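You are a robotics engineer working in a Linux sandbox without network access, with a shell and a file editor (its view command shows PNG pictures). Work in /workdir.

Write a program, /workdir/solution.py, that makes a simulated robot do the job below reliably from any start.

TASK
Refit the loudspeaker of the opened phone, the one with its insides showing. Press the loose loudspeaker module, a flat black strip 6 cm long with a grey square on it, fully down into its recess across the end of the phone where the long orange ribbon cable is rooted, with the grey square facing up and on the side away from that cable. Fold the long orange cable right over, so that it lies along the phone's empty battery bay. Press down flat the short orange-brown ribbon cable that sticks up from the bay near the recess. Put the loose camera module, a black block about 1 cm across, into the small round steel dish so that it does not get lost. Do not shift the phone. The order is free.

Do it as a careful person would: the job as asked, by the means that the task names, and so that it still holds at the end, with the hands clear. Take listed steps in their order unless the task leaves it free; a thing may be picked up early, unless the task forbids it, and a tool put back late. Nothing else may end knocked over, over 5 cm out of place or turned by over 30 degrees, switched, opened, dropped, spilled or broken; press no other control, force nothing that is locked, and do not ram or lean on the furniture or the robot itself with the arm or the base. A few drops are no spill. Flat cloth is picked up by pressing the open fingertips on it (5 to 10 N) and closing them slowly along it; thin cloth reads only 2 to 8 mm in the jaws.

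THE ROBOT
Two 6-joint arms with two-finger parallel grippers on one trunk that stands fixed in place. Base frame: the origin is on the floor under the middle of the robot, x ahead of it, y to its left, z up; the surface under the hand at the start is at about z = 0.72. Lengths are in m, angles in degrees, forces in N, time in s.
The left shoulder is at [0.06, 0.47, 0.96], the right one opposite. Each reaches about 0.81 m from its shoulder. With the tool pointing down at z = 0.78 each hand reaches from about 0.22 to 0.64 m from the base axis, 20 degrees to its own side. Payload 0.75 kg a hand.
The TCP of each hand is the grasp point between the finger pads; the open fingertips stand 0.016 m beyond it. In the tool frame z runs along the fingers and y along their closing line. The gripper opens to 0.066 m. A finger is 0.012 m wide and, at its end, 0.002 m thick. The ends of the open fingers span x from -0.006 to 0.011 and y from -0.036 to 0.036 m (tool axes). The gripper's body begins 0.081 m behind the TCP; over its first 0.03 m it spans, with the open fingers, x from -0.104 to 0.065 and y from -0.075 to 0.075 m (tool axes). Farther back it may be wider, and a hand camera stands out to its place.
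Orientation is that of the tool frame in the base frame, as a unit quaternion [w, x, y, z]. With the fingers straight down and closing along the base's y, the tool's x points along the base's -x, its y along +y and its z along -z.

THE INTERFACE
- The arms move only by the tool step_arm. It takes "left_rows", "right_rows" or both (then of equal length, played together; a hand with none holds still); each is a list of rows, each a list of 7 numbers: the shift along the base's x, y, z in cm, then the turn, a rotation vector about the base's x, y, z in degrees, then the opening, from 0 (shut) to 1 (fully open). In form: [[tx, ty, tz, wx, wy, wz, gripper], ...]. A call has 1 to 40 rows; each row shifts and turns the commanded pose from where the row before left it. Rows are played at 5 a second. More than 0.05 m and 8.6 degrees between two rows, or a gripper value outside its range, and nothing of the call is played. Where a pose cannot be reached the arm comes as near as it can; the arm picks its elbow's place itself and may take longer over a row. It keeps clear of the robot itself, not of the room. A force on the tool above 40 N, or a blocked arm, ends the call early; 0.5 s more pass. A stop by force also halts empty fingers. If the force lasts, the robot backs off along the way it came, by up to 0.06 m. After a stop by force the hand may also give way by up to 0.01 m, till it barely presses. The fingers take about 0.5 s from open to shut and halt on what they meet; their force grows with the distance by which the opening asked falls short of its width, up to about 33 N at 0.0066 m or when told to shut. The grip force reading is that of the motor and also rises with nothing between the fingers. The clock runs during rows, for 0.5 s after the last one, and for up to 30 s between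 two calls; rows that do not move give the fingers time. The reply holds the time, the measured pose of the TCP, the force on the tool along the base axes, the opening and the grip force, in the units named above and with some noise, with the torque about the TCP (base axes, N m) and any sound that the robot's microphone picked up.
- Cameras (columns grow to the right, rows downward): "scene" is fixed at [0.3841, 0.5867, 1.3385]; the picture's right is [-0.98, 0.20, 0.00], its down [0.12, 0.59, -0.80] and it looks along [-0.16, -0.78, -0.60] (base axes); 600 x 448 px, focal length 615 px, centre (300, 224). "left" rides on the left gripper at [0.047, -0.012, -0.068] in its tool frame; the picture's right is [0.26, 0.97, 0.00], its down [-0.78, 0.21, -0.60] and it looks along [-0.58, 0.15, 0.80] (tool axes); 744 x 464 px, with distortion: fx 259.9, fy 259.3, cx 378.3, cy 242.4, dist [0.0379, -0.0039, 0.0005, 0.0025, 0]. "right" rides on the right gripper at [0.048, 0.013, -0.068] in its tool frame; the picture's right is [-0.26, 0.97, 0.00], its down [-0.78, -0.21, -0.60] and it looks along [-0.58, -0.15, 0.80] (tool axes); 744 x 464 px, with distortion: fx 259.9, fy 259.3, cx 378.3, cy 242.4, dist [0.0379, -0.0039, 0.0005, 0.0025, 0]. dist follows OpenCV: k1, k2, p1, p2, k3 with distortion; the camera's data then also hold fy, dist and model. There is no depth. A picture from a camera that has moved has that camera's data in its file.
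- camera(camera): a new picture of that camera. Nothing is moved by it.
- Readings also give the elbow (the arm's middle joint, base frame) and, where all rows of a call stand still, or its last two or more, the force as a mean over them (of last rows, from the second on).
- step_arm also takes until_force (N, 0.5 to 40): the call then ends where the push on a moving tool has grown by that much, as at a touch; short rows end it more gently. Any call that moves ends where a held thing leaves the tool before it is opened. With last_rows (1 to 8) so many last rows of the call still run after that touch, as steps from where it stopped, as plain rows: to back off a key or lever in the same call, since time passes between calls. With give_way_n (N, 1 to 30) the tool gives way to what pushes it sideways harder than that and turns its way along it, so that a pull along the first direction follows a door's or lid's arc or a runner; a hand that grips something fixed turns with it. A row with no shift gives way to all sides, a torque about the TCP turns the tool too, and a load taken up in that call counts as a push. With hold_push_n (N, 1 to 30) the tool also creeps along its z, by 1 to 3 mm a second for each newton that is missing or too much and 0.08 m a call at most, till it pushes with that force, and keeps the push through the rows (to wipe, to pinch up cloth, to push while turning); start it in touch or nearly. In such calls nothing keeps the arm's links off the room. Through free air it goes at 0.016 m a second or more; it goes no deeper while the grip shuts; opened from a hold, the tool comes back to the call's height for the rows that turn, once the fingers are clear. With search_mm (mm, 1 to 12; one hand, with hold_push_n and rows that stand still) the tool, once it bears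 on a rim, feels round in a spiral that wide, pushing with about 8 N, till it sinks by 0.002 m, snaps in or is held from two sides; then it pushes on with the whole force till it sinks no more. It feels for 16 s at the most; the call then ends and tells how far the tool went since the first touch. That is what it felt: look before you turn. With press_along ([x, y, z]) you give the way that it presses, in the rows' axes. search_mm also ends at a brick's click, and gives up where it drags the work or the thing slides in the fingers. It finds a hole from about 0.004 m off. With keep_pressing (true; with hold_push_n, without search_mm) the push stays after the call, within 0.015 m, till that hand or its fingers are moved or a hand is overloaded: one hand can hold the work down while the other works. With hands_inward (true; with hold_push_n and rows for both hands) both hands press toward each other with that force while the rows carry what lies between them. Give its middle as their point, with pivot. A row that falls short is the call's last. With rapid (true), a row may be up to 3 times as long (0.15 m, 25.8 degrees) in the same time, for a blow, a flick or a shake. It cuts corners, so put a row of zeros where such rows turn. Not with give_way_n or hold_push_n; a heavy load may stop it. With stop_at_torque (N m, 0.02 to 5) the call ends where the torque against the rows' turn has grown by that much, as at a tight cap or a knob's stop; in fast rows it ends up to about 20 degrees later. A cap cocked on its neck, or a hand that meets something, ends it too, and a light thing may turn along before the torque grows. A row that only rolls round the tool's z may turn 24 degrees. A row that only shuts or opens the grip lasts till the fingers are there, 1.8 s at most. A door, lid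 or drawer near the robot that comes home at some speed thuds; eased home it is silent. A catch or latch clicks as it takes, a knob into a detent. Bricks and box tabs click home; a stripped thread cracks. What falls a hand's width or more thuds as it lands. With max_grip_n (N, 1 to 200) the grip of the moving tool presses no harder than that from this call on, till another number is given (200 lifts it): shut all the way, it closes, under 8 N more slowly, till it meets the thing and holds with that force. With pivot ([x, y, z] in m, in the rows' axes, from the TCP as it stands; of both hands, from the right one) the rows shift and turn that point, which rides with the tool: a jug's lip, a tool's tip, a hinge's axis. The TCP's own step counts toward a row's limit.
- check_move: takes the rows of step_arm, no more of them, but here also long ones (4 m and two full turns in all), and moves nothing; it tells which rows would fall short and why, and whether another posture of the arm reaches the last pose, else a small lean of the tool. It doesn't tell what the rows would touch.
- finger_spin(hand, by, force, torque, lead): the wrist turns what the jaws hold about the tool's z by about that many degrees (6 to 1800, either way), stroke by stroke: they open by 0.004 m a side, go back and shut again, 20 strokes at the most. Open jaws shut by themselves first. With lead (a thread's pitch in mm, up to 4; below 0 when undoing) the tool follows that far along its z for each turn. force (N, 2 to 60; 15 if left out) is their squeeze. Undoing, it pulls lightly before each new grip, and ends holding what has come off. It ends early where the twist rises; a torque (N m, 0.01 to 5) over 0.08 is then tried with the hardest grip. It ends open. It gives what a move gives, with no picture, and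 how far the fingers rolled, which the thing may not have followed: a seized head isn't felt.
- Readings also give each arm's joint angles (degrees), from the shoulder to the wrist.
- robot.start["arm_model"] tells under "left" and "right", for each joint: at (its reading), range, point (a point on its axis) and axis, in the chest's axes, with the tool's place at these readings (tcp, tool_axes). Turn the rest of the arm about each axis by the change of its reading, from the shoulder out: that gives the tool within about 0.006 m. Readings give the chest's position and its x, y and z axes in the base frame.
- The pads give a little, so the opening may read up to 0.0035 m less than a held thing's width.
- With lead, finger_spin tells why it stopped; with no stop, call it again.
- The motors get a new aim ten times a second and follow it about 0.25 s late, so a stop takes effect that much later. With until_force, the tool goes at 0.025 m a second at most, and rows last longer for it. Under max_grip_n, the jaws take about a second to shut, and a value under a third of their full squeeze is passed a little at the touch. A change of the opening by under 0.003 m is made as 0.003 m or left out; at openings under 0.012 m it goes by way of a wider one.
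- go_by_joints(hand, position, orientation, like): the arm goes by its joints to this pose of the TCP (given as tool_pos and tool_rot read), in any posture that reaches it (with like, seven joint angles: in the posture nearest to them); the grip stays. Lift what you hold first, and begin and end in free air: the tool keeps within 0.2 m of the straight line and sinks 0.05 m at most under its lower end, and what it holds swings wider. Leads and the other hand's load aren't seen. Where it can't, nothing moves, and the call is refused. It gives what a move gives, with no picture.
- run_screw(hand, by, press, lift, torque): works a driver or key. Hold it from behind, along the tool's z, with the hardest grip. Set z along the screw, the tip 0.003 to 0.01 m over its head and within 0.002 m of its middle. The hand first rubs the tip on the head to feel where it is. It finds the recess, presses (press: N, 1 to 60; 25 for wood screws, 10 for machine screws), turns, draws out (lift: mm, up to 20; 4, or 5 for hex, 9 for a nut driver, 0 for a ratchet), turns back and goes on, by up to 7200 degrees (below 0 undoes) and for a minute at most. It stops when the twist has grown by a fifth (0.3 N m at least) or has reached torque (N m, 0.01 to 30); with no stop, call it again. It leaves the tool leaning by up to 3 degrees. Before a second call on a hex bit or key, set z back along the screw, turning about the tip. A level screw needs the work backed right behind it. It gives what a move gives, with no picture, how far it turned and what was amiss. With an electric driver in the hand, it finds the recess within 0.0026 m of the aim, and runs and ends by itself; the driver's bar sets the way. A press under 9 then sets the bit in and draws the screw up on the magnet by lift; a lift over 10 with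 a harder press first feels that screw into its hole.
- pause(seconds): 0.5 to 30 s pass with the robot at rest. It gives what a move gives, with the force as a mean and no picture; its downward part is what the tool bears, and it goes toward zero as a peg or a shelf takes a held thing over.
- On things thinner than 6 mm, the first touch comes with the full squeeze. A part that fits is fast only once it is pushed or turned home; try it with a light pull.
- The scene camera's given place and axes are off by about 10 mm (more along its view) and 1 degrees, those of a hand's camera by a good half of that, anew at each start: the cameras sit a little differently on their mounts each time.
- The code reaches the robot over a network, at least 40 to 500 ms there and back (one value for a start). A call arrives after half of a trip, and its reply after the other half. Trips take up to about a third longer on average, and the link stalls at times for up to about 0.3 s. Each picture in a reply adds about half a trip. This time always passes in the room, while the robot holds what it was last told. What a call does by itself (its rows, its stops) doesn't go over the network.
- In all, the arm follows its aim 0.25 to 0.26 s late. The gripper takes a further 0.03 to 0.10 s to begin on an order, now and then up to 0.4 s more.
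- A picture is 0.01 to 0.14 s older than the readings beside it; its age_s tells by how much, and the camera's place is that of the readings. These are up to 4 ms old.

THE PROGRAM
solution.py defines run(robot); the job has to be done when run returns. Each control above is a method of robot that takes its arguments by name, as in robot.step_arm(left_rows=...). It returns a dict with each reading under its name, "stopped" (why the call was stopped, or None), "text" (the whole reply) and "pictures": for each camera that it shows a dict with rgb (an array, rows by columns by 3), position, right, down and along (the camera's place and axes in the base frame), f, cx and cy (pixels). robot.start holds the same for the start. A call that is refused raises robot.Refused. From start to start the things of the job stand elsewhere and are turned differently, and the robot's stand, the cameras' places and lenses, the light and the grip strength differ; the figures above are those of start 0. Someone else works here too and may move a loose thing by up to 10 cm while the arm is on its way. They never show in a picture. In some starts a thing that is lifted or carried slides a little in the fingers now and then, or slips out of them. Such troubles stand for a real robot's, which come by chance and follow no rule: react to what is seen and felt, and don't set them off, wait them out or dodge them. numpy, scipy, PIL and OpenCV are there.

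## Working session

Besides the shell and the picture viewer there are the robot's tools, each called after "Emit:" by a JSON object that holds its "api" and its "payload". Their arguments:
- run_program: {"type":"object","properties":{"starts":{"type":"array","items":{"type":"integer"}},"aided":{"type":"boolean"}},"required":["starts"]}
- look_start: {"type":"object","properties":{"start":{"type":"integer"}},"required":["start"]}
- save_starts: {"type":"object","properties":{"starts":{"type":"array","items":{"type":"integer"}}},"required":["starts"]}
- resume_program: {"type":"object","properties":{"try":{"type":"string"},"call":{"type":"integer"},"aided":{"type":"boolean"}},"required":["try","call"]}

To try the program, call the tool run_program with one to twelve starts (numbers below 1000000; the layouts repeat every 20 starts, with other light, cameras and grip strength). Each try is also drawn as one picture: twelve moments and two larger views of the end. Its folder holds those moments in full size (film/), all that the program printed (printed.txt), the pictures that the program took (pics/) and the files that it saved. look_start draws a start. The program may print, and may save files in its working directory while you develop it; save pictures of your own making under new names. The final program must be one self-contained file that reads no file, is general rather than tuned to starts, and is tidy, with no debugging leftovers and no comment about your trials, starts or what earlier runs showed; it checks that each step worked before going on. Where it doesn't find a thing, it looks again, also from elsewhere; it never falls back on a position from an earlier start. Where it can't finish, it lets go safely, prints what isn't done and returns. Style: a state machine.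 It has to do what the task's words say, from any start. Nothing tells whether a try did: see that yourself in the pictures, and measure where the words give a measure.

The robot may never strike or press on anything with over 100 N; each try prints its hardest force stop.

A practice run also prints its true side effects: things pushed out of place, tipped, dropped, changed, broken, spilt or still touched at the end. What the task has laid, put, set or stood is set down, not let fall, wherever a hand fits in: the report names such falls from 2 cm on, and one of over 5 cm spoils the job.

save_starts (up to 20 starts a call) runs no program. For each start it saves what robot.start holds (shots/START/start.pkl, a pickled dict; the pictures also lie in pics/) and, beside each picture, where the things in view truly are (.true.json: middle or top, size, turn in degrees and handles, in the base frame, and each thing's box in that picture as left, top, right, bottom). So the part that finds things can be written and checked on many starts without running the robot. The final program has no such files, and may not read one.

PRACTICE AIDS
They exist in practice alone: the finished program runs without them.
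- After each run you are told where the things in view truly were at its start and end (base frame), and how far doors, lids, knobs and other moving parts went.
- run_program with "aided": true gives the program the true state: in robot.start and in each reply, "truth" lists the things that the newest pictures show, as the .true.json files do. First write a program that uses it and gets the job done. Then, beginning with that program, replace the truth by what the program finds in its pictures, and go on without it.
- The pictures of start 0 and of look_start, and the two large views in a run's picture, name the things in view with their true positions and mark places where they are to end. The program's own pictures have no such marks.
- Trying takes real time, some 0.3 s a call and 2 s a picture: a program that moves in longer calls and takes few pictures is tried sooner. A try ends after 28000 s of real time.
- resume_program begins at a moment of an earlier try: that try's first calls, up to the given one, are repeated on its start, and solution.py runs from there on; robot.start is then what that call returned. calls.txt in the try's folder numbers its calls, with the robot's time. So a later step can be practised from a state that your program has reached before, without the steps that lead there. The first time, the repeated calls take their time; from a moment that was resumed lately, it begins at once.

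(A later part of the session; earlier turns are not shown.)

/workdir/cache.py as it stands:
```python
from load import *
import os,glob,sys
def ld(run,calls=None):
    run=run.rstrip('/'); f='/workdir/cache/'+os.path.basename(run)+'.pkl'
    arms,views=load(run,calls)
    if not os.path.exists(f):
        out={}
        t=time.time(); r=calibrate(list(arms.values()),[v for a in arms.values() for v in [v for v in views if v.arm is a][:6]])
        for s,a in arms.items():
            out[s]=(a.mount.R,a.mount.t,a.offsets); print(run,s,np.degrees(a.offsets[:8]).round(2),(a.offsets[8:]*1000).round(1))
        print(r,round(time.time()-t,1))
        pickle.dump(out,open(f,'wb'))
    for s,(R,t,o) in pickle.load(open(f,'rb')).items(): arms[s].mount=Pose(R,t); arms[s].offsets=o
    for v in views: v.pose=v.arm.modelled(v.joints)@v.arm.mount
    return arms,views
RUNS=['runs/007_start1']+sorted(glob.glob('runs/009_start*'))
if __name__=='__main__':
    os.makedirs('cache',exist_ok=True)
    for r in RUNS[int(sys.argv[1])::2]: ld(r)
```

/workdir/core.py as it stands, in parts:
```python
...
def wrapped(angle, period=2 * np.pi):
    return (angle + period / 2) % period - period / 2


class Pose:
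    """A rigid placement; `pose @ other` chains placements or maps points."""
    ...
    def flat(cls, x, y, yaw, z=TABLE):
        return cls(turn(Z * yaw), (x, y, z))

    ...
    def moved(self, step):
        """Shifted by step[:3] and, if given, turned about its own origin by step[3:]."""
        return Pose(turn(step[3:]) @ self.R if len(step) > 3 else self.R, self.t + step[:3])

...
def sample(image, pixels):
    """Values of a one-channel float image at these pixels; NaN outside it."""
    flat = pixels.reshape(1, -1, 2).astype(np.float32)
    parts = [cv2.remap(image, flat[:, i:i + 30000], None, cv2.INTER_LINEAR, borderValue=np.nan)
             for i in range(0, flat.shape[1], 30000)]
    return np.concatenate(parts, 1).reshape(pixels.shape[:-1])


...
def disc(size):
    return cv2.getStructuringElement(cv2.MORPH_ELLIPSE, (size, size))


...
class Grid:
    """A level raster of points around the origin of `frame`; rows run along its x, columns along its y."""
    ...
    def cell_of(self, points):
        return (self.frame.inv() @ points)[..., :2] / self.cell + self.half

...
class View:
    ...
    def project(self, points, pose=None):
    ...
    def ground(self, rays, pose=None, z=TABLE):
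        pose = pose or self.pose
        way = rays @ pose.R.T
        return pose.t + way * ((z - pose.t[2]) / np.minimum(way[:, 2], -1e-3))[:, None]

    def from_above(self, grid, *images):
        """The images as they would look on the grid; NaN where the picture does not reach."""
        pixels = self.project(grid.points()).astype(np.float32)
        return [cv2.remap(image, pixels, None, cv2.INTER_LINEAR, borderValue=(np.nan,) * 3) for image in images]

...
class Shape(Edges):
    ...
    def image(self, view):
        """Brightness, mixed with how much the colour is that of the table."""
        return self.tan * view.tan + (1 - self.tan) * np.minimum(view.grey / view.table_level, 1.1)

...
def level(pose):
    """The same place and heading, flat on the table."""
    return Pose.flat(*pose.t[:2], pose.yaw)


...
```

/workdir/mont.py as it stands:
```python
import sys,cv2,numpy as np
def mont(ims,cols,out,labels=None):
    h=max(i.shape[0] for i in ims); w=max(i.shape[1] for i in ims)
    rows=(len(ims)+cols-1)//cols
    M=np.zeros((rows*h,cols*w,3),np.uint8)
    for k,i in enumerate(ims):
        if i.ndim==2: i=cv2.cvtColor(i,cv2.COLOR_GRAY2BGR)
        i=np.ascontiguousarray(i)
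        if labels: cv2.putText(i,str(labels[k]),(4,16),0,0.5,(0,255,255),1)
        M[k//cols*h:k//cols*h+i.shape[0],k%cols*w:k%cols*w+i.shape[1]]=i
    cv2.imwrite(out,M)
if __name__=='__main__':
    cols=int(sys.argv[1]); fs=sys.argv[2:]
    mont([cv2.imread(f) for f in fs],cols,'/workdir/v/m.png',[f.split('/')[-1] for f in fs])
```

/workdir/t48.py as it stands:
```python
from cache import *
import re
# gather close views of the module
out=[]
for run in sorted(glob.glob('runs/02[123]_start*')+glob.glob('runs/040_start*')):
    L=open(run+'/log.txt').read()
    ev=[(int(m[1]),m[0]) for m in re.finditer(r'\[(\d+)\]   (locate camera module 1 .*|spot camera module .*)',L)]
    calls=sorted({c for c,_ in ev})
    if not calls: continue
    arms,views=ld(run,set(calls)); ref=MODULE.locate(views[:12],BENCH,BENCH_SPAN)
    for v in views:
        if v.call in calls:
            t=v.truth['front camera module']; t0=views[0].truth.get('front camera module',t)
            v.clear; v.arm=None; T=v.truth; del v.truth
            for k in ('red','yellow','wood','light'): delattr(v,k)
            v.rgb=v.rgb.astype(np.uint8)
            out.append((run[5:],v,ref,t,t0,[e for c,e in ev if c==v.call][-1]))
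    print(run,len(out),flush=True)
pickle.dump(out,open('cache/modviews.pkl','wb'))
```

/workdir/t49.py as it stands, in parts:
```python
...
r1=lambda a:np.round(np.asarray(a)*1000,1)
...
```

Emit:
{"api": "run_program", "payload": {"starts": [49,56,57,58,59,60], "aided": true}}

```text
start 49: the program ran to its end; ended at 393 s after 194 calls; force stops 0; side effects: none; picture: runs/041_start49/film.png
truly, at the start (base frame, m): old loudspeaker module middle [0.487, 0.15, 0.722], turned -90.0 degrees; phone speaker seat top [0.342, 0.072, 0.722], turned -92.0 degrees; wide orange flat cable middle [0.375, 0.075, 0.742], turned to 60.0 degrees (shut 0.0, open 180.0); short brown flat cable middle [0.321, 0.098, 0.738], turned to 52.0 degrees (shut 0.0, open 100.0); front camera module middle [0.505, 0.085, 0.722], turned 143.0 degrees; steel screw dish middle [0.546, 0.026, 0.728], turned 25.0 degrees; wide cable plug middle [0.389, 0.038, 0.791], turned to -11.0 degrees (shut -25.0, open 1.0); precision screwdriver middle [0.389, 0.294, 0.726], turned -37.0 degrees; swivel cap middle [0.435, 0.258, 0.728], turned to 0.0 degrees (shut 0.0, open 360.0); fine tweezer leaf middle [0.335, 0.268, 0.724], turned to 8.2 degrees (shut 0.0, open 8.0); fine tweezers middle [0.343, 0.275, 0.724], turned 1.0 degrees; wide cable middle middle [0.382, 0.058, 0.768], turned to -7.1 degrees (shut -25.0, open 1.0); perforated tweezer leaf middle [0.341, 0.307, 0.726], turned to 1.7 degrees (shut 0.0, open 2.0); perforated tweezers middle [0.333, 0.312, 0.723], turned 147.0 degrees; ribbed pry tool middle [0.351, 0.335, 0.724], turned 171.0 degrees; sim eject pin middle [0.417, 0.306, 0.72], turned -90.0 degrees
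truly, at the end (base frame, m): old loudspeaker module middle [0.344, 0.071, 0.724], turned -92.0 degrees; phone speaker seat top [0.342, 0.072, 0.722], turned -92.0 degrees; wide orange flat cable middle [0.371, 0.101, 0.727], turned to 180.0 degrees (shut 0.0, open 180.0); short brown flat cable middle [0.321, 0.106, 0.723], turned to -0.0 degrees (shut 0.0, open 100.0); front camera module middle [0.548, 0.025, 0.726], turned 150.0 degrees; steel screw dish middle [0.545, 0.027, 0.728], turned 25.0 degrees; small parts cabinet middle [0.545, -0.32, 0.798], turned 90.0 degrees; perforated tweezer leaf middle [0.341, 0.307, 0.726], turned to 1.7 degrees (shut 0.0, open 2.0); ribbed pry tool middle [0.351, 0.335, 0.724], turned 171.0 degrees; screen cleaner spray trigger middle [0.459, 0.575, 0.9], turned to -0.0 degrees (shut 0.0, open 20.0); precision screwdriver middle [0.389, 0.294, 0.726], turned -37.0 degrees; perforated tweezers middle [0.333, 0.312, 0.723], turned 147.0 degrees; fine tweezers middle [0.343, 0.275, 0.724], turned 1.0 degrees; fine tweezer leaf middle [0.335, 0.268, 0.724], turned to 8.2 degrees (shut 0.0, open 8.0); navy tin lid middle [0.449, 0.383, 0.736], turned -90.0 degrees; old blue toothbrush middle [0.347, 0.404, 0.727], turned -90.0 degrees
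truly, parts that move: wide orange flat cable turns from 0 (shut) to 180 (open) degrees: 60 at the start, 60 to 180 on the way, 180 at the end; short brown flat cable turns from 0 (shut) to 100 (open) degrees: 52 at the start, -0 to 52 on the way, -0 at the end; wide cable plug turns from -25 (shut) to 1 (open) degrees: -11 at the start, -11 to -3.3 on the way, -3.3 at the end; swivel cap turns from 0 (shut) to 360 (open) degrees: 0 at the start, 0 to 0 on the way, 0 at the end; fine tweezer leaf turns from 0 (shut) to 8 (open) degrees: 8.2 at the start, 8.2 to 8.2 on the way, 8.2 at the end; wide cable middle turns from -25 (shut) to 1 (open) degrees: -7.1 at the start, -7.1 to 1 on the way, 1 at the end; perforated tweezer leaf turns from 0 (shut) to 2 (open) degrees: 1.7 at the start, 1.7 to 1.7 on the way, 1.7 at the end; old phone battery pull tab turns from -9 (shut) to 180 (open) degrees: -9 at the start, -9 to -9 on the way, -9 at the end

start 56: the program ran to its end; ended at 413 s after 181 calls; force stops 0; side effects: none; picture: runs/041_start56/film.png
truly, at the start (base frame, m): old loudspeaker module middle [0.437, 0.0, 0.722], turned -90.0 degrees; phone speaker seat top [0.292, -0.078, 0.722], turned -92.0 degrees; wide orange flat cable middle [0.325, -0.075, 0.742], turned to 60.0 degrees (shut 0.0, open 180.0); short brown flat cable middle [0.271, -0.052, 0.738], turned to 52.0 degrees (shut 0.0, open 100.0); front camera module middle [0.45, -0.117, 0.722], turned -178.0 degrees; steel screw dish middle [0.536, -0.136, 0.728], turned -135.0 degrees; small parts cabinet middle [0.495, -0.47, 0.798], turned 90.0 degrees; new phone battery lead middle [0.517, -0.251, 0.723], turned to -0.1 degrees (shut -10.0, open 170.0);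 wide cable plug middle [0.339, -0.111, 0.791], turned to -11.0 degrees (shut -25.0, open 1.0); old phone battery pull tab middle [0.386, -0.194, 0.722], turned to -9.0 degrees (shut -9.0, open 180.0); new phone battery middle [0.568, -0.23, 0.722], turned 0.0 degrees; new phone battery pull tab middle [0.567, -0.191, 0.722], turned to -9.0 degrees (shut -9.0, open 180.0); old phone battery middle [0.358, -0.166, 0.722], turned -136.0 degrees; precision screwdriver middle [0.339, 0.144, 0.726], turned -37.0 degrees; swivel cap middle [0.385, 0.108, 0.728], turned to 0.0 degrees (shut 0.0, open 360.0); fine tweezer leaf middle [0.285, 0.118, 0.724], turned to 8.2 degrees (shut 0.0, open 8.0)
truly, at the end (base frame, m): old loudspeaker module middle [0.292, -0.078, 0.724], turned -89.0 degrees; phone speaker seat top [0.291, -0.078, 0.722], turned -92.0 degrees; wide orange flat cable middle [0.321, -0.049, 0.727], turned to 180.0 degrees (shut 0.0, open 180.0); short brown flat cable middle [0.271, -0.044, 0.723], turned to -0.0 degrees (shut 0.0, open 100.0); front camera module middle [0.541, -0.135, 0.726], turned -180.0 degrees; steel screw dish middle [0.536, -0.136, 0.728], turned -135.0 degrees; screen cleaner spray trigger middle [0.409, 0.425, 0.9], turned to -0.0 degrees (shut 0.0, open 20.0); screen cleaner spray middle [0.44, 0.425, 0.832], turned 0.0 degrees; small parts cabinet middle [0.495, -0.47, 0.798], turned 90.0 degrees; stickers box middle [0.473, 0.292, 0.754], turned -45.0 degrees; amber heat tape roll middle [0.433, 0.258, 0.74], turned -90.0 degrees; alcohol pump dish middle [0.55, 0.415, 0.805], slid to -0.0 (shut 0.0, open 0.004); navy tin lid middle [0.399, 0.233, 0.736], turned -90.0 degrees; wipes box middle [0.502, 0.255, 0.761], turned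 -47.0 degrees; clear parts tub middle [0.46, 0.248, 0.75], turned -46.0 degrees; solder paste box middle [0.428, 0.213, 0.738], turned -115.0 degrees
truly, parts that move: wide orange flat cable turns from 0 (shut) to 180 (open) degrees: 60 at the start, 60 to 180 on the way, 180 at the end; short brown flat cable turns from 0 (shut) to 100 (open) degrees: 52 at the start, -0 to 52 on the way, -0 at the end; new phone battery lead turns from -10 (shut) to 170 (open) degrees: -0.1 at the start, -0.1 to -0.1 on the way, -0.1 at the end; wide cable plug turns from -25 (shut) to 1 (open) degrees: -11 at the start, -11 to -3.3 on the way, -3.3 at the end; old phone battery pull tab turns from -9 (shut) to 180 (open) degrees: -9 at the start, -9 to -9 on the way, -9 at the end; new phone battery pull tab turns from -9 (shut) to 180 (open) degrees: -9 at the start, -9 to -9 on the way, -9 at the end; swivel cap turns from 0 (shut) to 360 (open) degrees: 0 at the start, 0 to 0 on the way, 0 at the end; fine tweezer leaf turns from 0 (shut) to 8 (open) degrees: 8.2 at the start, 8.2 to 8.2 on the way, 8.2 at the end

start 57: the program ran to its end; ended at 633 s after 243 calls; force stops 0; side effects: none; picture: runs/041_start57/film.png
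truly, at the start (base frame, m): old loudspeaker module middle [0.437, 0.05, 0.722], turned -90.0 degrees; phone speaker seat top [0.292, -0.028, 0.722], turned -92.0 degrees; wide orange flat cable middle [0.325, -0.025, 0.742], turned to 60.0 degrees (shut 0.0, open 180.0); short brown flat cable middle [0.271, -0.002, 0.738], turned to 52.0 degrees (shut 0.0, open 100.0); front camera module middle [0.446, 0.028, 0.722], turned 100.0 degrees; steel screw dish middle [0.472, -0.133, 0.728], turned 5.0 degrees; wide cable plug middle [0.339, -0.061, 0.791], turned to -11.0 degrees (shut -25.0, open 1.0); wide cable middle middle [0.332, -0.042, 0.768], turned to -7.1 degrees (shut -25.0, open 1.0); swivel cap middle [0.385, 0.158, 0.728], turned to 0.0 degrees (shut 0.0, open 360.0); precision screwdriver middle [0.339, 0.194, 0.726], turned -37.0 degrees; fine tweezer leaf middle [0.285, 0.168, 0.724], turned to 8.2 degrees (shut 0.0, open 8.0); fine tweezers middle [0.293, 0.175, 0.724], turned 1.0 degrees; perforated tweezer leaf middle [0.291, 0.207, 0.726], turned to 1.7 degrees (shut 0.0, open 2.0); opened phone middle [0.296, 0.033, 0.724], turned -92.0 degrees; small steel bracket middle [0.392, 0.07, 0.72], turned -90.0 degrees; perforated tweezers middle [0.283, 0.212, 0.723], turned 147.0 degrees
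truly, at the end (base frame, m): old loudspeaker module middle [0.292, -0.028, 0.724], turned -91.0 degrees; phone speaker seat top [0.292, -0.028, 0.722], turned -92.0 degrees; wide orange flat cable middle [0.321, 0.001, 0.727], turned to 180.0 degrees (shut 0.0, open 180.0); short brown flat cable middle [0.271, 0.006, 0.723], turned to -0.0 degrees (shut 0.0, open 100.0); front camera module middle [0.47, -0.135, 0.726], turned 120.0 degrees; steel screw dish middle [0.469, -0.134, 0.728], turned 5.0 degrees; ports drawer middle [0.499, -0.333, 0.839], slid to 0.0 (shut 0.0, open 0.105); brackets drawer middle [0.499, -0.333, 0.788], slid to 0.0 (shut 0.0, open 0.105); small parts cabinet middle [0.495, -0.42, 0.798], turned 90.0 degrees; navy tin lid middle [0.399, 0.283, 0.736], turned -90.0 degrees; amber heat tape roll middle [0.433, 0.308, 0.74], turned -90.0 degrees; wipes box middle [0.502, 0.305, 0.761], turned -47.0 degrees; solder paste box middle [0.428, 0.263, 0.738], turned -115.0 degrees; clear parts tub middle [0.46, 0.298, 0.75], turned -46.0 degrees; blue flux box middle [0.461, 0.244, 0.75], turned -46.0 degrees; old blue toothbrush middle [0.297, 0.304, 0.727], turned -90.0 degrees
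truly, parts that move: wide orange flat cable turns from 0 (shut) to 180 (open) degrees: 60 at the start, 60 to 180 on the way, 180 at the end; short brown flat cable turns from 0 (shut) to 100 (open) degrees: 52 at the start, 0 to 52 on the way, -0 at the end; wide cable plug turns from -25 (shut) to 1 (open) degrees: -11 at the start, -11 to -3.3 on the way, -3.3 at the end; wide cable middle turns from -25 (shut) to 1 (open) degrees: -7.1 at the start, -7.1 to 1 on the way, 1 at the end; swivel cap turns from 0 (shut) to 360 (open) degrees: 0 at the start, 0 to 0 on the way, 0 at the end; fine tweezer leaf turns from 0 (shut) to 8 (open) degrees: 8.2 at the start, 8.2 to 8.2 on the way, 8.2 at the end; perforated tweezer leaf turns from 0 (shut) to 2 (open) degrees: 1.7 at the start, 1.7 to 1.7 on the way, 1.7 at the end; screen cleaner spray trigger turns from 0 (shut) to 20 (open) degrees: -0 at the start, -0 to -0 on the way, -0 at the end

start 58: the program ran to its end; ended at 422 s after 217 calls; force stops 0; side effects: none; picture: runs/041_start58/film.png
truly, at the start (base frame, m): old loudspeaker module middle [0.487, 0.1, 0.722], turned -90.0 degrees; phone speaker seat top [0.342, 0.022, 0.722], turned -92.0 degrees; wide orange flat cable middle [0.375, 0.025, 0.742], turned to 60.0 degrees (shut 0.0, open 180.0); short brown flat cable middle [0.321, 0.048, 0.738], turned to 52.0 degrees (shut 0.0, open 100.0); front camera module middle [0.472, -0.075, 0.722], turned 90.0 degrees; steel screw dish middle [0.568, -0.048, 0.728], turned 10.0 degrees; precision screwdriver middle [0.389, 0.244, 0.726], turned -37.0 degrees; fine tweezer leaf middle [0.335, 0.218, 0.724], turned to 8.2 degrees (shut 0.0, open 8.0); fine tweezers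 middle [0.343, 0.225, 0.724], turned 1.0 degrees; swivel cap middle [0.435, 0.208, 0.728], turned to 0.0 degrees (shut 0.0, open 360.0); perforated tweezer leaf middle [0.341, 0.257, 0.726], turned to 1.7 degrees (shut 0.0, open 2.0); perforated tweezers middle [0.333, 0.262, 0.723], turned 147.0 degrees; ribbed pry tool middle [0.351, 0.285, 0.724], turned 171.0 degrees; sim eject pin middle [0.417, 0.256, 0.72], turned -90.0 degrees; white pry card middle [0.469, 0.213, 0.72], turned -90.0 degrees; opened phone middle [0.346, 0.083, 0.724], turned -92.0 degrees
truly, at the end (base frame, m): old loudspeaker module middle [0.343, 0.021, 0.724], turned -92.0 degrees; phone speaker seat top [0.342, 0.022, 0.722], turned -92.0 degrees; wide orange flat cable middle [0.371, 0.051, 0.727], turned to 180.0 degrees (shut 0.0, open 180.0); short brown flat cable middle [0.321, 0.056, 0.723], turned to -0.0 degrees (shut 0.0, open 100.0); front camera module middle [0.569, -0.047, 0.726], turned 62.0 degrees; steel screw dish middle [0.568, -0.048, 0.728], turned 10.0 degrees; ports drawer middle [0.549, -0.283, 0.839], slid to 0.0 (shut 0.0, open 0.105); cameras drawer middle [0.549, -0.37, 0.839], slid to 0.0 (shut 0.0, open 0.105); small parts cabinet middle [0.545, -0.37, 0.798], turned 90.0 degrees; old blue toothbrush middle [0.347, 0.354, 0.727], turned -90.0 degrees; navy tin lid middle [0.449, 0.333, 0.736], turned -90.0 degrees; ribbed pry tool middle [0.351, 0.285, 0.724], turned 171.0 degrees; perforated tweezer leaf middle [0.341, 0.257, 0.726], turned to 1.7 degrees (shut 0.0, open 2.0); brackets drawer middle [0.549, -0.283, 0.788], slid to 0.0 (shut 0.0, open 0.105); trays drawer middle [0.549, -0.37, 0.788], slid to 0.0 (shut 0.0, open 0.105); solder paste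 box middle [0.478, 0.313, 0.738], turned -115.0 degrees
truly, parts that move: wide orange flat cable turns from 0 (shut) to 180 (open) degrees: 60 at the start, 60 to 180 on the way, 180 at the end; short brown flat cable turns from 0 (shut) to 100 (open) degrees: 52 at the start, -0 to 52 on the way, -0 at the end; fine tweezer leaf turns from 0 (shut) to 8 (open) degrees: 8.2 at the start, 8.2 to 8.2 on the way, 8.2 at the end; swivel cap turns from 0 (shut) to 360 (open) degrees: 0 at the start, 0 to 0 on the way, 0 at the end; perforated tweezer leaf turns from 0 (shut) to 2 (open) degrees: 1.7 at the start, 1.7 to 1.7 on the way, 1.7 at the end; wide cable plug turns from -25 (shut) to 1 (open) degrees: -11 at the start, -11 to -3.3 on the way, -3.3 at the end; ports drawer slides from 0 (shut) to 105 (open) mm: 0 at the start, 0 to 0 on the way, 0 at the end; cameras drawer slides from 0 (shut) to 105 (open) mm: 0 at the start, 0 to 0 on the way, 0 at the end

start 59: the program ran to its end; ended at 423 s after 187 calls; force stops 0; side effects: none; picture: runs/041_start59/film.png
truly, at the start (base frame, m): old loudspeaker module middle [0.537, -0.05, 0.722], turned -90.0 degrees; phone speaker seat top [0.392, -0.128, 0.722], turned -92.0 degrees; wide orange flat cable middle [0.425, -0.125, 0.742], turned to 60.0 degrees (shut 0.0, open 180.0); short brown flat cable middle [0.371, -0.102, 0.738], turned to 52.0 degrees (shut 0.0, open 100.0); front camera module middle [0.522, -0.015, 0.722], turned -98.0 degrees; steel screw dish middle [0.549, -0.111, 0.728], turned 103.0 degrees; wide cable plug middle [0.439, -0.162, 0.791], turned to -11.0 degrees (shut -25.0, open 1.0); fine tweezer leaf middle [0.385, 0.068, 0.724], turned to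 8.2 degrees (shut 0.0, open 8.0); fine tweezers middle [0.393, 0.075, 0.724], turned 1.0 degrees; perforated tweezer leaf middle [0.391, 0.107, 0.726], turned to 1.7 degrees (shut 0.0, open 2.0); perforated tweezers middle [0.383, 0.112, 0.723], turned 147.0 degrees; wide cable middle middle [0.432, -0.142, 0.768], turned to -7.1 degrees (shut -25.0, open 1.0); ribbed pry tool middle [0.401, 0.135, 0.724], turned 171.0 degrees; precision screwdriver middle [0.439, 0.094, 0.726], turned -37.0 degrees; old phone battery pull tab middle [0.486, -0.244, 0.722], turned to -9.0 degrees (shut -9.0, open 180.0); swivel cap middle [0.485, 0.058, 0.728], turned to 0.0 degrees (shut 0.0, open 360.0)
truly, at the end (base frame, m): old loudspeaker module middle [0.393, -0.128, 0.724], turned -91.0 degrees; phone speaker seat top [0.392, -0.128, 0.722], turned -92.0 degrees; wide orange flat cable middle [0.421, -0.099, 0.727], turned to 180.0 degrees (shut 0.0, open 180.0); short brown flat cable middle [0.371, -0.094, 0.723], turned to -0.0 degrees (shut 0.0, open 100.0); front camera module middle [0.55, -0.108, 0.726], turned -90.0 degrees; steel screw dish middle [0.549, -0.111, 0.728], turned 103.0 degrees; old blue toothbrush middle [0.397, 0.204, 0.727], turned -90.0 degrees; old phone battery middle [0.458, -0.216, 0.722], turned -136.0 degrees; old phone battery pull tab middle [0.486, -0.244, 0.722], turned to -9.0 degrees (shut -9.0, open 180.0); navy tin lid middle [0.499, 0.183, 0.736], turned -90.0 degrees; amber heat tape roll middle [0.533, 0.208, 0.74], turned -90.0 degrees; stickers box middle [0.573, 0.242, 0.754], turned -45.0 degrees; ribbed pry tool middle [0.401, 0.135, 0.724], turned 171.0 degrees; black pry card middle [0.489, 0.183, 0.72], turned -90.0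 degrees; old phone battery lead middle [0.48, -0.165, 0.723], turned to -0.1 degrees (shut -10.0, open 170.0); solder paste box middle [0.528, 0.163, 0.738], turned -115.0 degrees
truly, parts that move: wide orange flat cable turns from 0 (shut) to 180 (open) degrees: 60 at the start, 60 to 180 on the way, 180 at the end; short brown flat cable turns from 0 (shut) to 100 (open) degrees: 52 at the start, -0 to 52 on the way, -0 at the end; wide cable plug turns from -25 (shut) to 1 (open) degrees: -11 at the start, -11 to -3.3 on the way, -3.3 at the end; fine tweezer leaf turns from 0 (shut) to 8 (open) degrees: 8.2 at the start, 8.2 to 8.2 on the way, 8.2 at the end; perforated tweezer leaf turns from 0 (shut) to 2 (open) degrees: 1.7 at the start, 1.7 to 1.7 on the way, 1.7 at the end; wide cable middle turns from -25 (shut) to 1 (open) degrees: -7.1 at the start, -7.1 to 1 on the way, 1 at the end; old phone battery pull tab turns from -9 (shut) to 180 (open) degrees: -9 at the start, -9 to -9 on the way, -9 at the end; swivel cap turns from 0 (shut) to 360 (open) degrees: 0 at the start, 0 to 0 on the way, 0 at the end

start 60: the program ran to its end; ended at 461 s after 198 calls; force stops 0; side effects: none; picture: runs/041_start60/film.png
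truly, at the start (base frame, m): old loudspeaker module middle [0.437, 0.05, 0.722], turned -90.0 degrees; phone speaker seat top [0.292, -0.028, 0.722], turned -92.0 degrees; wide orange flat cable middle [0.325, -0.025, 0.742], turned to 60.0 degrees (shut 0.0, open 180.0); short brown flat cable middle [0.271, -0.002, 0.738], turned to 52.0 degrees (shut 0.0, open 100.0); front camera module middle [0.499, 0.002, 0.722], turned -49.0 degrees; steel screw dish middle [0.471, -0.061, 0.728], turned -14.0 degrees; swivel cap middle [0.385, 0.158, 0.728], turned to 0.0 degrees (shut 0.0, open 360.0); white pry card middle [0.419, 0.163, 0.72], turned -90.0 degrees; small steel bracket middle [0.392, 0.07, 0.72], turned -90.0 degrees; precision screwdriver middle [0.339, 0.194, 0.726], turned -37.0 degrees; wide cable plug middle [0.339, -0.061, 0.791], turned to -11.0 degrees (shut -25.0, open 1.0); blue flux box middle [0.461, 0.244, 0.75], turned -46.0 degrees; sim eject pin middle [0.367, 0.206, 0.72], turned -90.0 degrees; wide cable middle middle [0.332, -0.042, 0.768], turned to -7.1 degrees (shut -25.0, open 1.0); fine tweezer leaf middle [0.285, 0.168, 0.724], turned to 8.2 degrees (shut 0.0, open 8.0); solder paste box middle [0.428, 0.263, 0.738], turned -115.0 degrees
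truly, at the end (base frame, m): old loudspeaker module middle [0.292, -0.028, 0.724], turned -91.0 degrees; phone speaker seat top [0.292, -0.028, 0.722], turned -92.0 degrees; wide orange flat cable middle [0.321, 0.001, 0.727], turned to 180.0 degrees (shut 0.0, open 180.0); short brown flat cable middle [0.271, 0.006, 0.723], turned to -0.0 degrees (shut 0.0, open 100.0); front camera module middle [0.468, -0.058, 0.726], turned -60.0 degrees; steel screw dish middle [0.471, -0.061, 0.728], turned -14.0 degrees; small parts cabinet middle [0.495, -0.42, 0.798], turned 90.0 degrees; amber heat tape roll middle [0.433, 0.308, 0.74], turned -90.0 degrees; wipes box middle [0.502, 0.305, 0.761], turned -47.0 degrees; clear parts tub middle [0.46, 0.298, 0.75], turned -46.0 degrees; blue flux box middle [0.461, 0.244, 0.75], turned -46.0 degrees; old blue toothbrush middle [0.297, 0.304, 0.727], turned -90.0 degrees; black pry card middle [0.389, 0.283, 0.72], turned -90.0 degrees; ribbed pry tool middle [0.301, 0.235, 0.724], turned 171.0 degrees; black port tester middle [0.502, 0.305, 0.736], turned -44.0 degrees; sim eject pin middle [0.367, 0.206, 0.72], turned -90.0 degrees
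truly, parts that move: wide orange flat cable turns from 0 (shut) to 180 (open) degrees: 60 at the start, 60 to 180 on the way, 180 at the end; short brown flat cable turns from 0 (shut) to 100 (open) degrees: 52 at the start, -0 to 52 on the way, -0 at the end; swivel cap turns from 0 (shut) to 360 (open) degrees: 0 at the start, 0 to 0 on the way, 0 at the end; wide cable plug turns from -25 (shut) to 1 (open) degrees: -11 at the start, -11 to -3.3 on the way, -3.3 at the end; wide cable middle turns from -25 (shut) to 1 (open) degrees: -7.1 at the start, -7.1 to 1 on the way, 1 at the end; fine tweezer leaf turns from 0 (shut) to 8 (open) degrees: 8.2 at the start, 8.2 to 8.2 on the way, 8.2 at the end; old phone battery lead turns from -10 (shut) to 170 (open) degrees: -0.1 at the start, -0.1 to -0.1 on the way, -0.1 at the end; new phone battery pull tab turns from -9 (shut) to 180 (open) degrees: -9 at the start, -9 to -9 on the way, -9 at the end
```

```bash
cd /workdir; python3 sm.py 041
```

```text
041_start49 l:121/0.79 raise_long l:69/0.75 lay_long l:1/0.87 s:54/0.67 lay_short s:4/0.64 pickM dropM dish:83 pickS 
    !pick_speaker: the loudspeaker is not where it was
    search_phone pickS insertS inspectS  [0.4 0.7 0.4] [ 0. -0.1 0. ] pressS inspectS  [ 1.3 -0.6 0.4] [ 0. 0.3 -0.1] l:0/0.87 s:3/0.63 dish:84 inspectS  [ 1.3 -0.6 0.6] [ 0.1 -0.6 0.2] DONE
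    calls 194
041_start56 l:121/0.69 raise_long l:74/0.75 lay_long l:1/0.83 s:56/0.75 lay_short s:4/0.83 pickM dropM dish:88 pickS insertS inspectS  [-0.1 0.5 -0.1] [0.3 0.6 2. ] pressS inspectS  [-0.2 0.3 -0.6] [-0.5 0.6 2. ] l:0/0.84 s:7/0.83 dish:88 inspectS  [0. 0.5 0.1] [-0.1 0.3 2.3] DONE
    calls 181
041_start57 l:124/0.67 raise_long l:71/0.75 lay_long l:1/0.81 s:54/0.68 lay_short s:5/0.79 pickM 
    !pick_module: the camera module needs another approach
    pickM 
    !pick_module: the camera module needs another approach
    pickM 
    !pick_module: the camera module has been moved
    pickM dropM 
    !drop_module: the place is out of reach
    recover dish:0 dish:0 pickM dropM dish:88 pickS insertS inspectS  [-0.1 -0.1 0.1] [-0.3 0.1 0.2] pressS inspectS  [-0.2 0.2 0.2] [-0.5 -0.2 0.3] l:0/0.81 s:7/0.78 dish:90 inspectS  [0.1 0.4 0.5] [-0.3 0.2 0. ] DONE
    calls 243
041_start58 l:122/0.78 raise_long l:68/0.7 lay_long l:0/0.85 s:54/0.75 lay_short s:6/0.7 pickM dropM dish:91 pickS insertS inspectS  [ 0.2 -0.4 0.1] [ 0.3 -0.4 0.1] pressS inspectS  [-0.2 0.2 0.1] [-0. 0. -0.3] l:0/0.86 s:4/0.67 dish:90 inspectS  [-0.2 0.3 0. ] [ 0. -0.3 -0. ] DONE
    calls 217
041_start59 l:122/0.78 raise_long l:69/0.8 lay_long l:0/0.87 s:54/0.79 lay_short s:4/0.83 pickM dropM dish:82 pickS insertS inspectS  [ 0. -0.1 -0.7] [ 0.4 -0.2 0.4] pressS inspectS  [ 0.2 0.2 -0.9] [0.2 0.1 0.4] l:0/0.87 s:4/0.83 dish:81 inspectS  [ 0.2 0.1 -0.9] [-0.1 0.3 0.3] DONE
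    calls 187
041_start60 l:124/0.68 raise_long l:71/0.75 lay_long l:0/0.81 s:54/0.72 lay_short s:7/0.79 pickM dropM dish:86 pickS 
    !pick_speaker: the loudspeaker has been moved
    pickS insertS inspectS  [-0.1 0.5 -0.1] [-0. 0. 0.3] pressS inspectS  [-0.1 0.5 -0.2] [-0. -0.2 0.3] l:0/0.81 s:7/0.8 dish:87 inspectS  [0.2 0.8 0.5] [ 0.4 -0.4 0.2] DONE
    calls 198
```

```bash
cd /workdir; head -8 runs/041_start57/log.txt | cut -c1-150; sed -n '/== check_module/,/== check_speaker/p' runs/041_start57/log.txt | grep -v clutter | cut -c1-170 | head -80; grep -n "dish=" runs/041_start57/log.txt | cut -c1-200
```

```text
[0] == survey t=0
   [call 1 truth] spk=(0.437, 0.05, 0.722, -90.0, 0) seat=(0.292, -0.028, 0.722, -92.0, None) root=60.0 short=52.0 mod=(0.446, 0.028, 0.722, 100.0, 0)
[29]   locate phone 12 (array([289.2, -30.1, 719.5]), np.float64(-2.0))
[29]   locate loudspeaker 12 (array([434.5,  46.4, 720.1]), np.float64(-0.0))
[29]   locate camera module 12 (array([443.3,  26.3, 720. ]), np.float64(98.0))
[29]   locate dish 12 (array([ 467.1, -134.6,  722.1]), np.float64(0.0))
[29] == check_long_cable t=62
[29]   plan ('right', [(178, 5)])
[90] == check_module t=248
[90] == pick_module t=248
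[90]   plan ('right', [(98, 20), (90, 20)])
[94]   locate block 1 (array([443.3,  26.1, 720. ]), np.float64(28.0))
[94]   spot camera module [443.3  26.1 720. ] 117.5
pick_module: the camera module needs another approach
[94] == check_module t=265
[94] == pick_module t=265
[94]   plan ('right', [(28, 15), (30, 15)])
[97]   locate block 1 (array([442.7,  24.6, 720. ]), np.float64(52.0))
[97]   spot camera module [442.7  24.6 720. ] 141.6
pick_module: the camera module needs another approach
[97] == check_module t=276
[97] == pick_module t=276
[97]   plan ('right', [(-128, -15), (-120, -15)])
[99]   locate block 1 (array([443. ,  25.5, 720.1]), np.float64(40.0))
[99]   spot camera module [443.   25.5 720. ] 129.8
   [call 100 truth] mod=(0.408, -0.018, 0.722, 107.0, 0)
[102]   locate block 1 None
[102]   locate camera module 1 (array([405.6, -19.5, 719.6]), np.float64(104.0))
[102]   spot camera module [405.6 -19.5 719.6] 103.7
pick_module: the camera module has been moved
[102] == check_module t=288
[102] == pick_module t=288
[102]   plan ('right', [(-166, 5), (180, 5)])
[105]   locate block 1 (array([405.8, -19.6, 720. ]), np.float64(21.0))
[105]   spot camera module [405.8 -19.6 720. ] 111.1
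[107]   locate block 1 (array([405.8, -19.8, 720.1]), np.float64(31.0))
[107]   spot camera module [405.8 -19.8 720. ] 120.9
[113]   touch [ 0.3 -0.4  1. ] [13.9 16.6 12. ]
   [call 114 truth] mod=(0.41, -0.016, 0.722, 120.0, 1)
   [call 115 truth] mod=(0.409, -0.019, 0.741, 120.0, 2)
[115]   picked 10.2
[115] == drop_module t=314
[115]   plan None
[115]   plan None
drop_module: the place is out of reach
[115] == recover t=314
   [call 116 truth] mod=(0.409, -0.018, 0.741, 120.0, 3)
   [call 117 truth] mod=(0.411, -0.016, 0.749, 120.0, 3)
   [call 118 truth] mod=(0.409, -0.019, 0.727, 120.0, 3)
   [call 119 truth] mod=(0.408, -0.017, 0.731, 120.0, 3)
   [call 120 truth] mod=(0.412, -0.016, 0.725, 120.0, 3)
   [call 121 truth] mod=(0.412, -0.018, 0.722, 118.0, 0)
[122]   released
[124] == check_module t=256
[124]   plan ('right', [(0, 5)])
[127]   spot dish [ 469.4 -137.3  721. ] -0.0
[129]   spot dish [ 469.8 -137.2  720.2] -0.0
[129]   dark spot 0
[129]   plan ('right', [(180, 5)])
[132]   spot dish [ 467.7 -136.2  721.3] -0.0
[134]   spot dish [ 467.8 -135.9  720.3] -0.0
[134]   dark spot 0
[142]   locate camera module 3 (array([408.5, -20.1, 720. ]), np.float64(114.0))
[142] == pick_module t=382
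[142]   plan ('right', [(114, 5), (120, 5)])
[144]   locate block 1 (array([409. , -19.2, 720. ]), np.float64(30.0))
[144]   spot camera module [409.  -19.2 720. ] 120.2
[146]   locate block 1 (array([409.2, -18.9, 719.8]), np.float64(28.0))
[146]   spot camera module [409.2 -18.9 720. ] 117.7
[151]   touch [ 0.2  0.5 -0.1] [-1.8 -1.5  8.7]
   [call 152 truth] mod=(0.411, -0.018, 0.722, 117.0, 0)
   [call 153 truth] mod=(0.408, -0.023, 0.734, 117.0, 1)
[153]   picked 7.1
[153] == drop_module t=409
[153]   plan ('right', [(118, 5), (120, 5)])
   [call 154 truth] mod=(0.474, -0.133, 0.754, 120.0, 0)
   [call 155 truth] mod=(0.475, -0.134, 0.754, 120.0, 0)
[155]   spot dish [ 469.  -135.1  720. ] -0.0
   [call 156 truth] mod=(0.471, -0.134, 0.747, 120.0, 0)
   [call 157 truth] mod=(0.473, -0.133, 0.73, 120.0, 0)
   [call 158 truth] mod=(0.472, -0.134, 0.726, 120.0, 0)
   [call 159 truth] mod=(0.471, -0.135, 0.726, 120.0, 0) dish=(0.47, -0.134, 0.728, 5.0, 0)
   [call 160 truth] mod=(0.47, -0.135, 0.726, 120.0, 0) dish=(0.469, -0.134, 0.728, 5.0, 0)
[160]   released
[160] == check_module t=425
[160]   plan ('right', [(0, 5)])
[162]   spot dish [ 466.8 -138.4  721.2] -0.0
[164]   spot dish [ 467.2 -138.6  720.1] 0.0
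2:   [call 1 truth] spk=(0.437, 0.05, 0.722, -90.0, 0) seat=(0.292, -0.028, 0.722, -92.0, None) root=60.0 short=52.0 mod=(0.446, 0.028, 0.722, 100.0, 0) dish=(0.472, -0.133, 0.728, 5.0, 0) plug=-11.0 
144:   [call 159 truth] mod=(0.471, -0.135, 0.726, 120.0, 0) dish=(0.47, -0.134, 0.728, 5.0, 0)
145:   [call 160 truth] mod=(0.47, -0.135, 0.726, 120.0, 0) dish=(0.469, -0.134, 0.728, 5.0, 0)
```

```bash
cd /workdir; sed -i "s#glob.glob('runs/040_start\*')#glob.glob('runs/04[01]_start*')#; s#(locate camera module 1 .\*|#(locate camera module 1 .*|locate block .*|#" t48.py; timeout 570 python3 t48.py 2>&1 | tail -1
cat > t52.py <<'E'
from t49 import *
from mont import mont
# average rectified darkness in the module's frame from steep views
acc=[];ims=[]
for run,v,ref,t,t0,e in D:
    c=np.array(t['centre'])-t0['centre']; c[2]=0
    was=level(ref).moved(c); was=Pose.flat(*was.t[:2],np.radians(t['yaw']))
    if t['centre'][2]>0.7225 or t.get('tilt',0)>3 or v.pose.t[2]>0.85: continue
    p,vis,ag=MODULE.fit([v],was,[3*MM,3*MM,0.1*MM,.001,.001,.0001],3*MM)
    if ag<0.6: continue
    g=Grid(level(p).moved(Z*0.4*MM),0.012,0.012,0.1*MM); im,=v.from_above(g,MODULE.image(v))
    im=np.clip(np.nan_to_num(im)*220,0,255).astype(np.uint8); im=cv2.cvtColor(im,cv2.COLOR_GRAY2BGR)
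    for k in range(0,241,20): im[k,::4]=(0,0,255); im[::4,k]=(0,0,255)
    ims.append(im)
mont(ims[:20],5,'v/m.png')
E
python3 t52.py
```

```text
runs/041_start60 118
```

View /workdir/v/m.png

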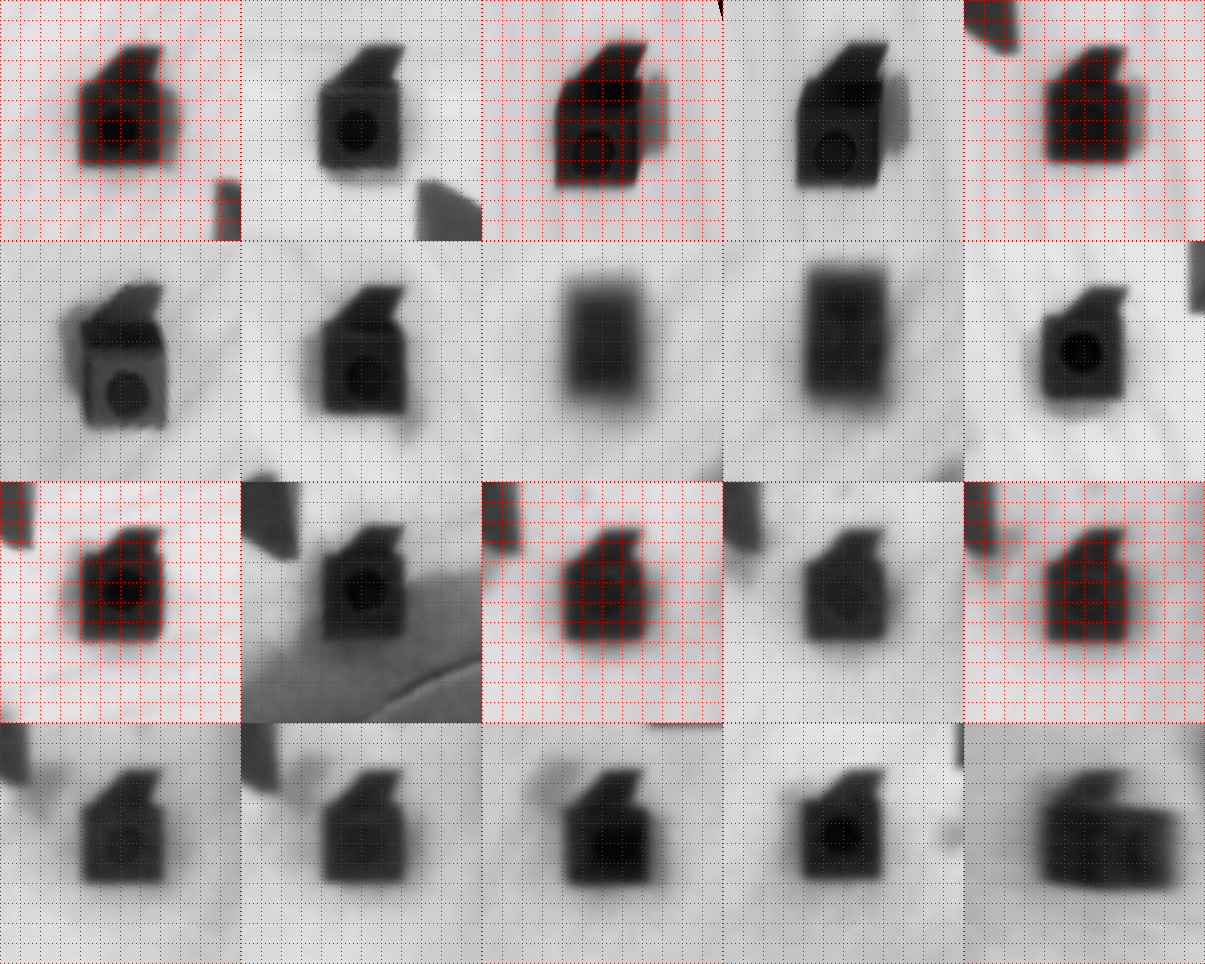

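```bash
cd /workdir; cat > t53.py <<'E'
from t49 import *
def mk(w=4.1,h=3.5):
    return [np.array([(x,y,z) for x,y in box(-w,w,-w,w) for z in (0,h)])*MM, np.array([(-4,3,0.3),(-7.6,4.4,0.3),(-7.5,0.3,0.3),(-4,-3.2,0.3)])*MM]
def sil(view,was,parts,mid=0.5,soft=0.2,cell=0.3*MM):
    grid=Grid(Pose(t=was.t),0.02,0.02,cell)
    image,clear=view.from_above(grid,MODULE.image(view),view.clear)
    dark=np.nan_to_num(np.clip((mid-image)/soft,-1,1)*clear).astype(np.float32)
    best=(0,None)
    for yaw in np.radians(np.arange(0,360,4)):
        stencil=np.zeros(dark.shape,np.uint8)
        for corners in parts:
            rays=Pose.flat(*was.t[:2],yaw)@corners-view.pose.t
            cells=grid.cell_of(view.ground(rays@view.pose.R))
            cv2.fillConvexPoly(stencil,cv2.convexHull(np.round(cells[:,::-1]*16).astype(np.int32)),1,shift=4)
        score=cv2.filter2D(dark,-1,stencil.astype(np.float32),borderType=cv2.BORDER_CONSTANT)
        k=np.unravel_index(score.argmax(),score.shape)
        if score[k]>best[0]: best=(score[k],Pose.flat(*grid.at(k)[:2],yaw),score[k]/stencil.sum(),(dark.clip(0).sum()/score[k]))
    return best
def test2(show=False,**k):
    rows=[];parts=mk(k.pop('w',4.1),k.pop('h',3.5))
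    for run,v,ref,t,t0,e in D:
        c=np.array(t['centre'])-t0['centre']; c[2]=0
        was=level(ref).moved(c); yaw=np.radians(t['yaw'])
        if t['centre'][2]>0.7225 or t.get('tilt',0)>3: continue
        if not sample(v.clear,v.project(was.t[None]))[0]>0.99: continue
        b=sil(v,was,parts,**k)
        if b[1] is None: print(run,v.call,'none'); continue
        p=b[1]; rows.append((b[2],b[3],*r1((p.t-was.t)[:2]),np.degrees(wrapped(p.yaw-yaw,np.pi/2)),np.degrees(wrapped(p.yaw-yaw))))
        if show and (b[2]<0.6 or abs(rows[-1][5])>8 or np.hypot(*rows[-1][2:4])>2): print(run,v.call,np.round(rows[-1],2),round(np.degrees(np.arccos((v.pose.t-p.t)[2]/np.linalg.norm(v.pose.t-p.t)))),round(np.linalg.norm(v.pose.t-p.t),3))
    rows=np.array(rows); print(len(rows),'score',np.percentile(rows[:,0],[0,10,50]).round(2),'xy',np.percentile(np.hypot(*rows[:,2:4].T),[50,90,100]).round(1),'yaw',np.percentile(np.abs(rows[:,4]),[50,90,100]).round(1),'flips',(np.abs(rows[:,5])>45).sum())
if __name__=='__main__':
    test2(True)
    for mid in (0.35,0.42): print(mid,end=' '); test2(mid=mid)
E
time python3 t53.py
```

```text
022_start42 86 [0.45 1.32 0.   0.   0.   0.  ] 54 0.182
022_start42 89 [ 0.51  1.2   0.   -0.3   0.    0.  ] 45 0.239
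022_start43 82 [ 0.57  1.16 -0.9   0.3  -6.   -6.  ] 18 0.236
022_start46 138 [  0.88   4.69  15.6  -11.4  -43.   137.  ] 4 0.214
022_start47 141 [0.58 1.17 0.3  0.3  1.   1.  ] 8 0.216
022_start47 188 [ 0.58  1.18 -0.3   0.6   5.    5.  ] 13 0.223
022_start47 236 [ 0.59  1.16 -0.3   0.    5.    5.  ] 13 0.221
022_start47 281 [0.59 1.15 0.   0.3  6.   6.  ] 13 0.224
022_start48 85 [ 0.51  1.26  0.    0.3  -0.   -0.  ] 2 0.208
022_start50 179 [ 0.56  1.18 -0.6   0.   -2.   -2.  ] 9 0.22
023_start42 120 [0.5  1.22 0.   1.2  6.   6.  ] 36 0.225
023_start43 83 [ 0.57  1.17  0.    0.   -6.   -6.  ] 18 0.237
023_start47 99 [ 0.58  1.17 -0.3   0.3   1.    1.  ] 8 0.216
023_start50 82 [  0.67   1.16  -2.1    0.3  -16.   -16.  ] 60 0.134
023_start50 142 [  0.73   1.96  17.4   15.9   17.   107.  ] 10 0.22
023_start50 147 [ 0.72  2.07 17.7  15.3   9.   99.  ] 19 0.129
040_start45 99 [  0.75   1.07  -0.6   -0.6  -10.   -10.  ] 50 0.121
040_start45 121 [  0.73   1.08  -0.6   -1.2  -10.   -10.  ] 50 0.119
040_start52 87 [  0.87   2.88   6.    13.2  -42.   -42.  ] 21 0.221
040_start52 90 [  0.88   2.66   4.8   12.3   36.   -54.  ] 32 0.131
040_start54 81 [0.6  1.17 0.   0.   4.   4.  ] 5 0.217
041_start57 94 [  1.     4.38  -9.9   15.   -10.    80.  ] 12 0.227
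041_start57 97 [   1.      4.72   -6.9    14.7   -10.   -100.  ] 8 0.216
041_start57 99 [   1.      3.93   -3.3    14.7   -10.   -100.  ] 29 0.225
041_start57 105 [0.54 1.21 0.3  0.3  1.   1.  ] 8 0.224
041_start57 144 [ 0.51  1.26 -0.6   0.6  -2.   -2.  ] 9 0.22
106 score [0.45 0.58 0.71] xy [ 0.7  1.7 23.6] yaw [ 3.  8. 43.] flips 7
0.35 023_start42 120 none
105 score [0.02 0.14 0.37] xy [ 0.9  2.3 23.9] yaw [ 6. 14. 45.] flips 24
0.42 106 score [0.24 0.37 0.56] xy [ 0.8  1.7 24. ] yaw [ 3. 10. 36.] flips 13
real	0m59.106s
user	0m58.314s
sys	0m0.743s
```

```bash
cd /workdir; cat > t54.py <<'E'
import t53
from t53 import *
def sil(view,was,parts,lo=0.2,hi=0.85,ring=13,cell=0.3*MM):
    grid=Grid(Pose(t=was.t),0.02,0.02,cell)
    image,clear=view.from_above(grid,MODULE.image(view),view.clear)
    image=np.where(clear>0.99,np.clip(image,lo,hi),hi*0.8).astype(np.float32)
    best=(0,None)
    for yaw in np.radians(np.arange(0,360,4)):
        stencil=np.zeros(image.shape,np.float32)
        for corners in parts:
            rays=Pose.flat(*was.t[:2],yaw)@corners-view.pose.t
            cells=grid.cell_of(view.ground(rays@view.pose.R))
            cv2.fillConvexPoly(stencil,cv2.convexHull(np.round(cells[:,::-1]*16).astype(np.int32)),1,shift=4)
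        around=cv2.dilate(stencil,disc(ring))-stencil
        score=cv2.filter2D(image,-1,around/around.sum()-stencil/stencil.sum(),borderType=cv2.BORDER_REPLICATE)
        k=np.unravel_index(score.argmax(),score.shape)
        if score[k]>best[0]: best=(score[k],Pose.flat(*grid.at(k)[:2],yaw),score[k]*2,0)
    return best
t53.sil=sil
test2(True)
for k in (dict(ring=9),dict(ring=19),dict(w=3.9),dict(h=4.0),dict(lo=0.35)): print(k,end=' '); test2(**k)
E
time python3 t54.py
```

```text
106 score [0.68 0.79 0.92] xy [0.7 1.5 1.8] yaw [2. 5. 8.] flips 0
{'ring': 9} 106 score [0.63 0.74 0.87] xy [0.7 1.3 1.9] yaw [2. 5. 8.] flips 0
{'ring': 19} 106 score [0.73 0.86 0.97] xy [0.7 1.4 1.8] yaw [ 2.  6. 10.] flips 0
{'w': 3.9} 106 score [0.68 0.78 0.92] xy [0.7 1.3 1.9] yaw [ 2.  4. 10.] flips 0
{'h': 4.0} 106 score [0.67 0.79 0.92] xy [0.7 1.5 2.4] yaw [ 2.   5.5 16. ] flips 0
{'lo': 0.35} 106 score [0.48 0.64 0.77] xy [0.7 1.3 1.8] yaw [ 2.   5.5 11. ] flips 1
real	2m9.208s
user	2m6.821s
sys	0m1.313s
```

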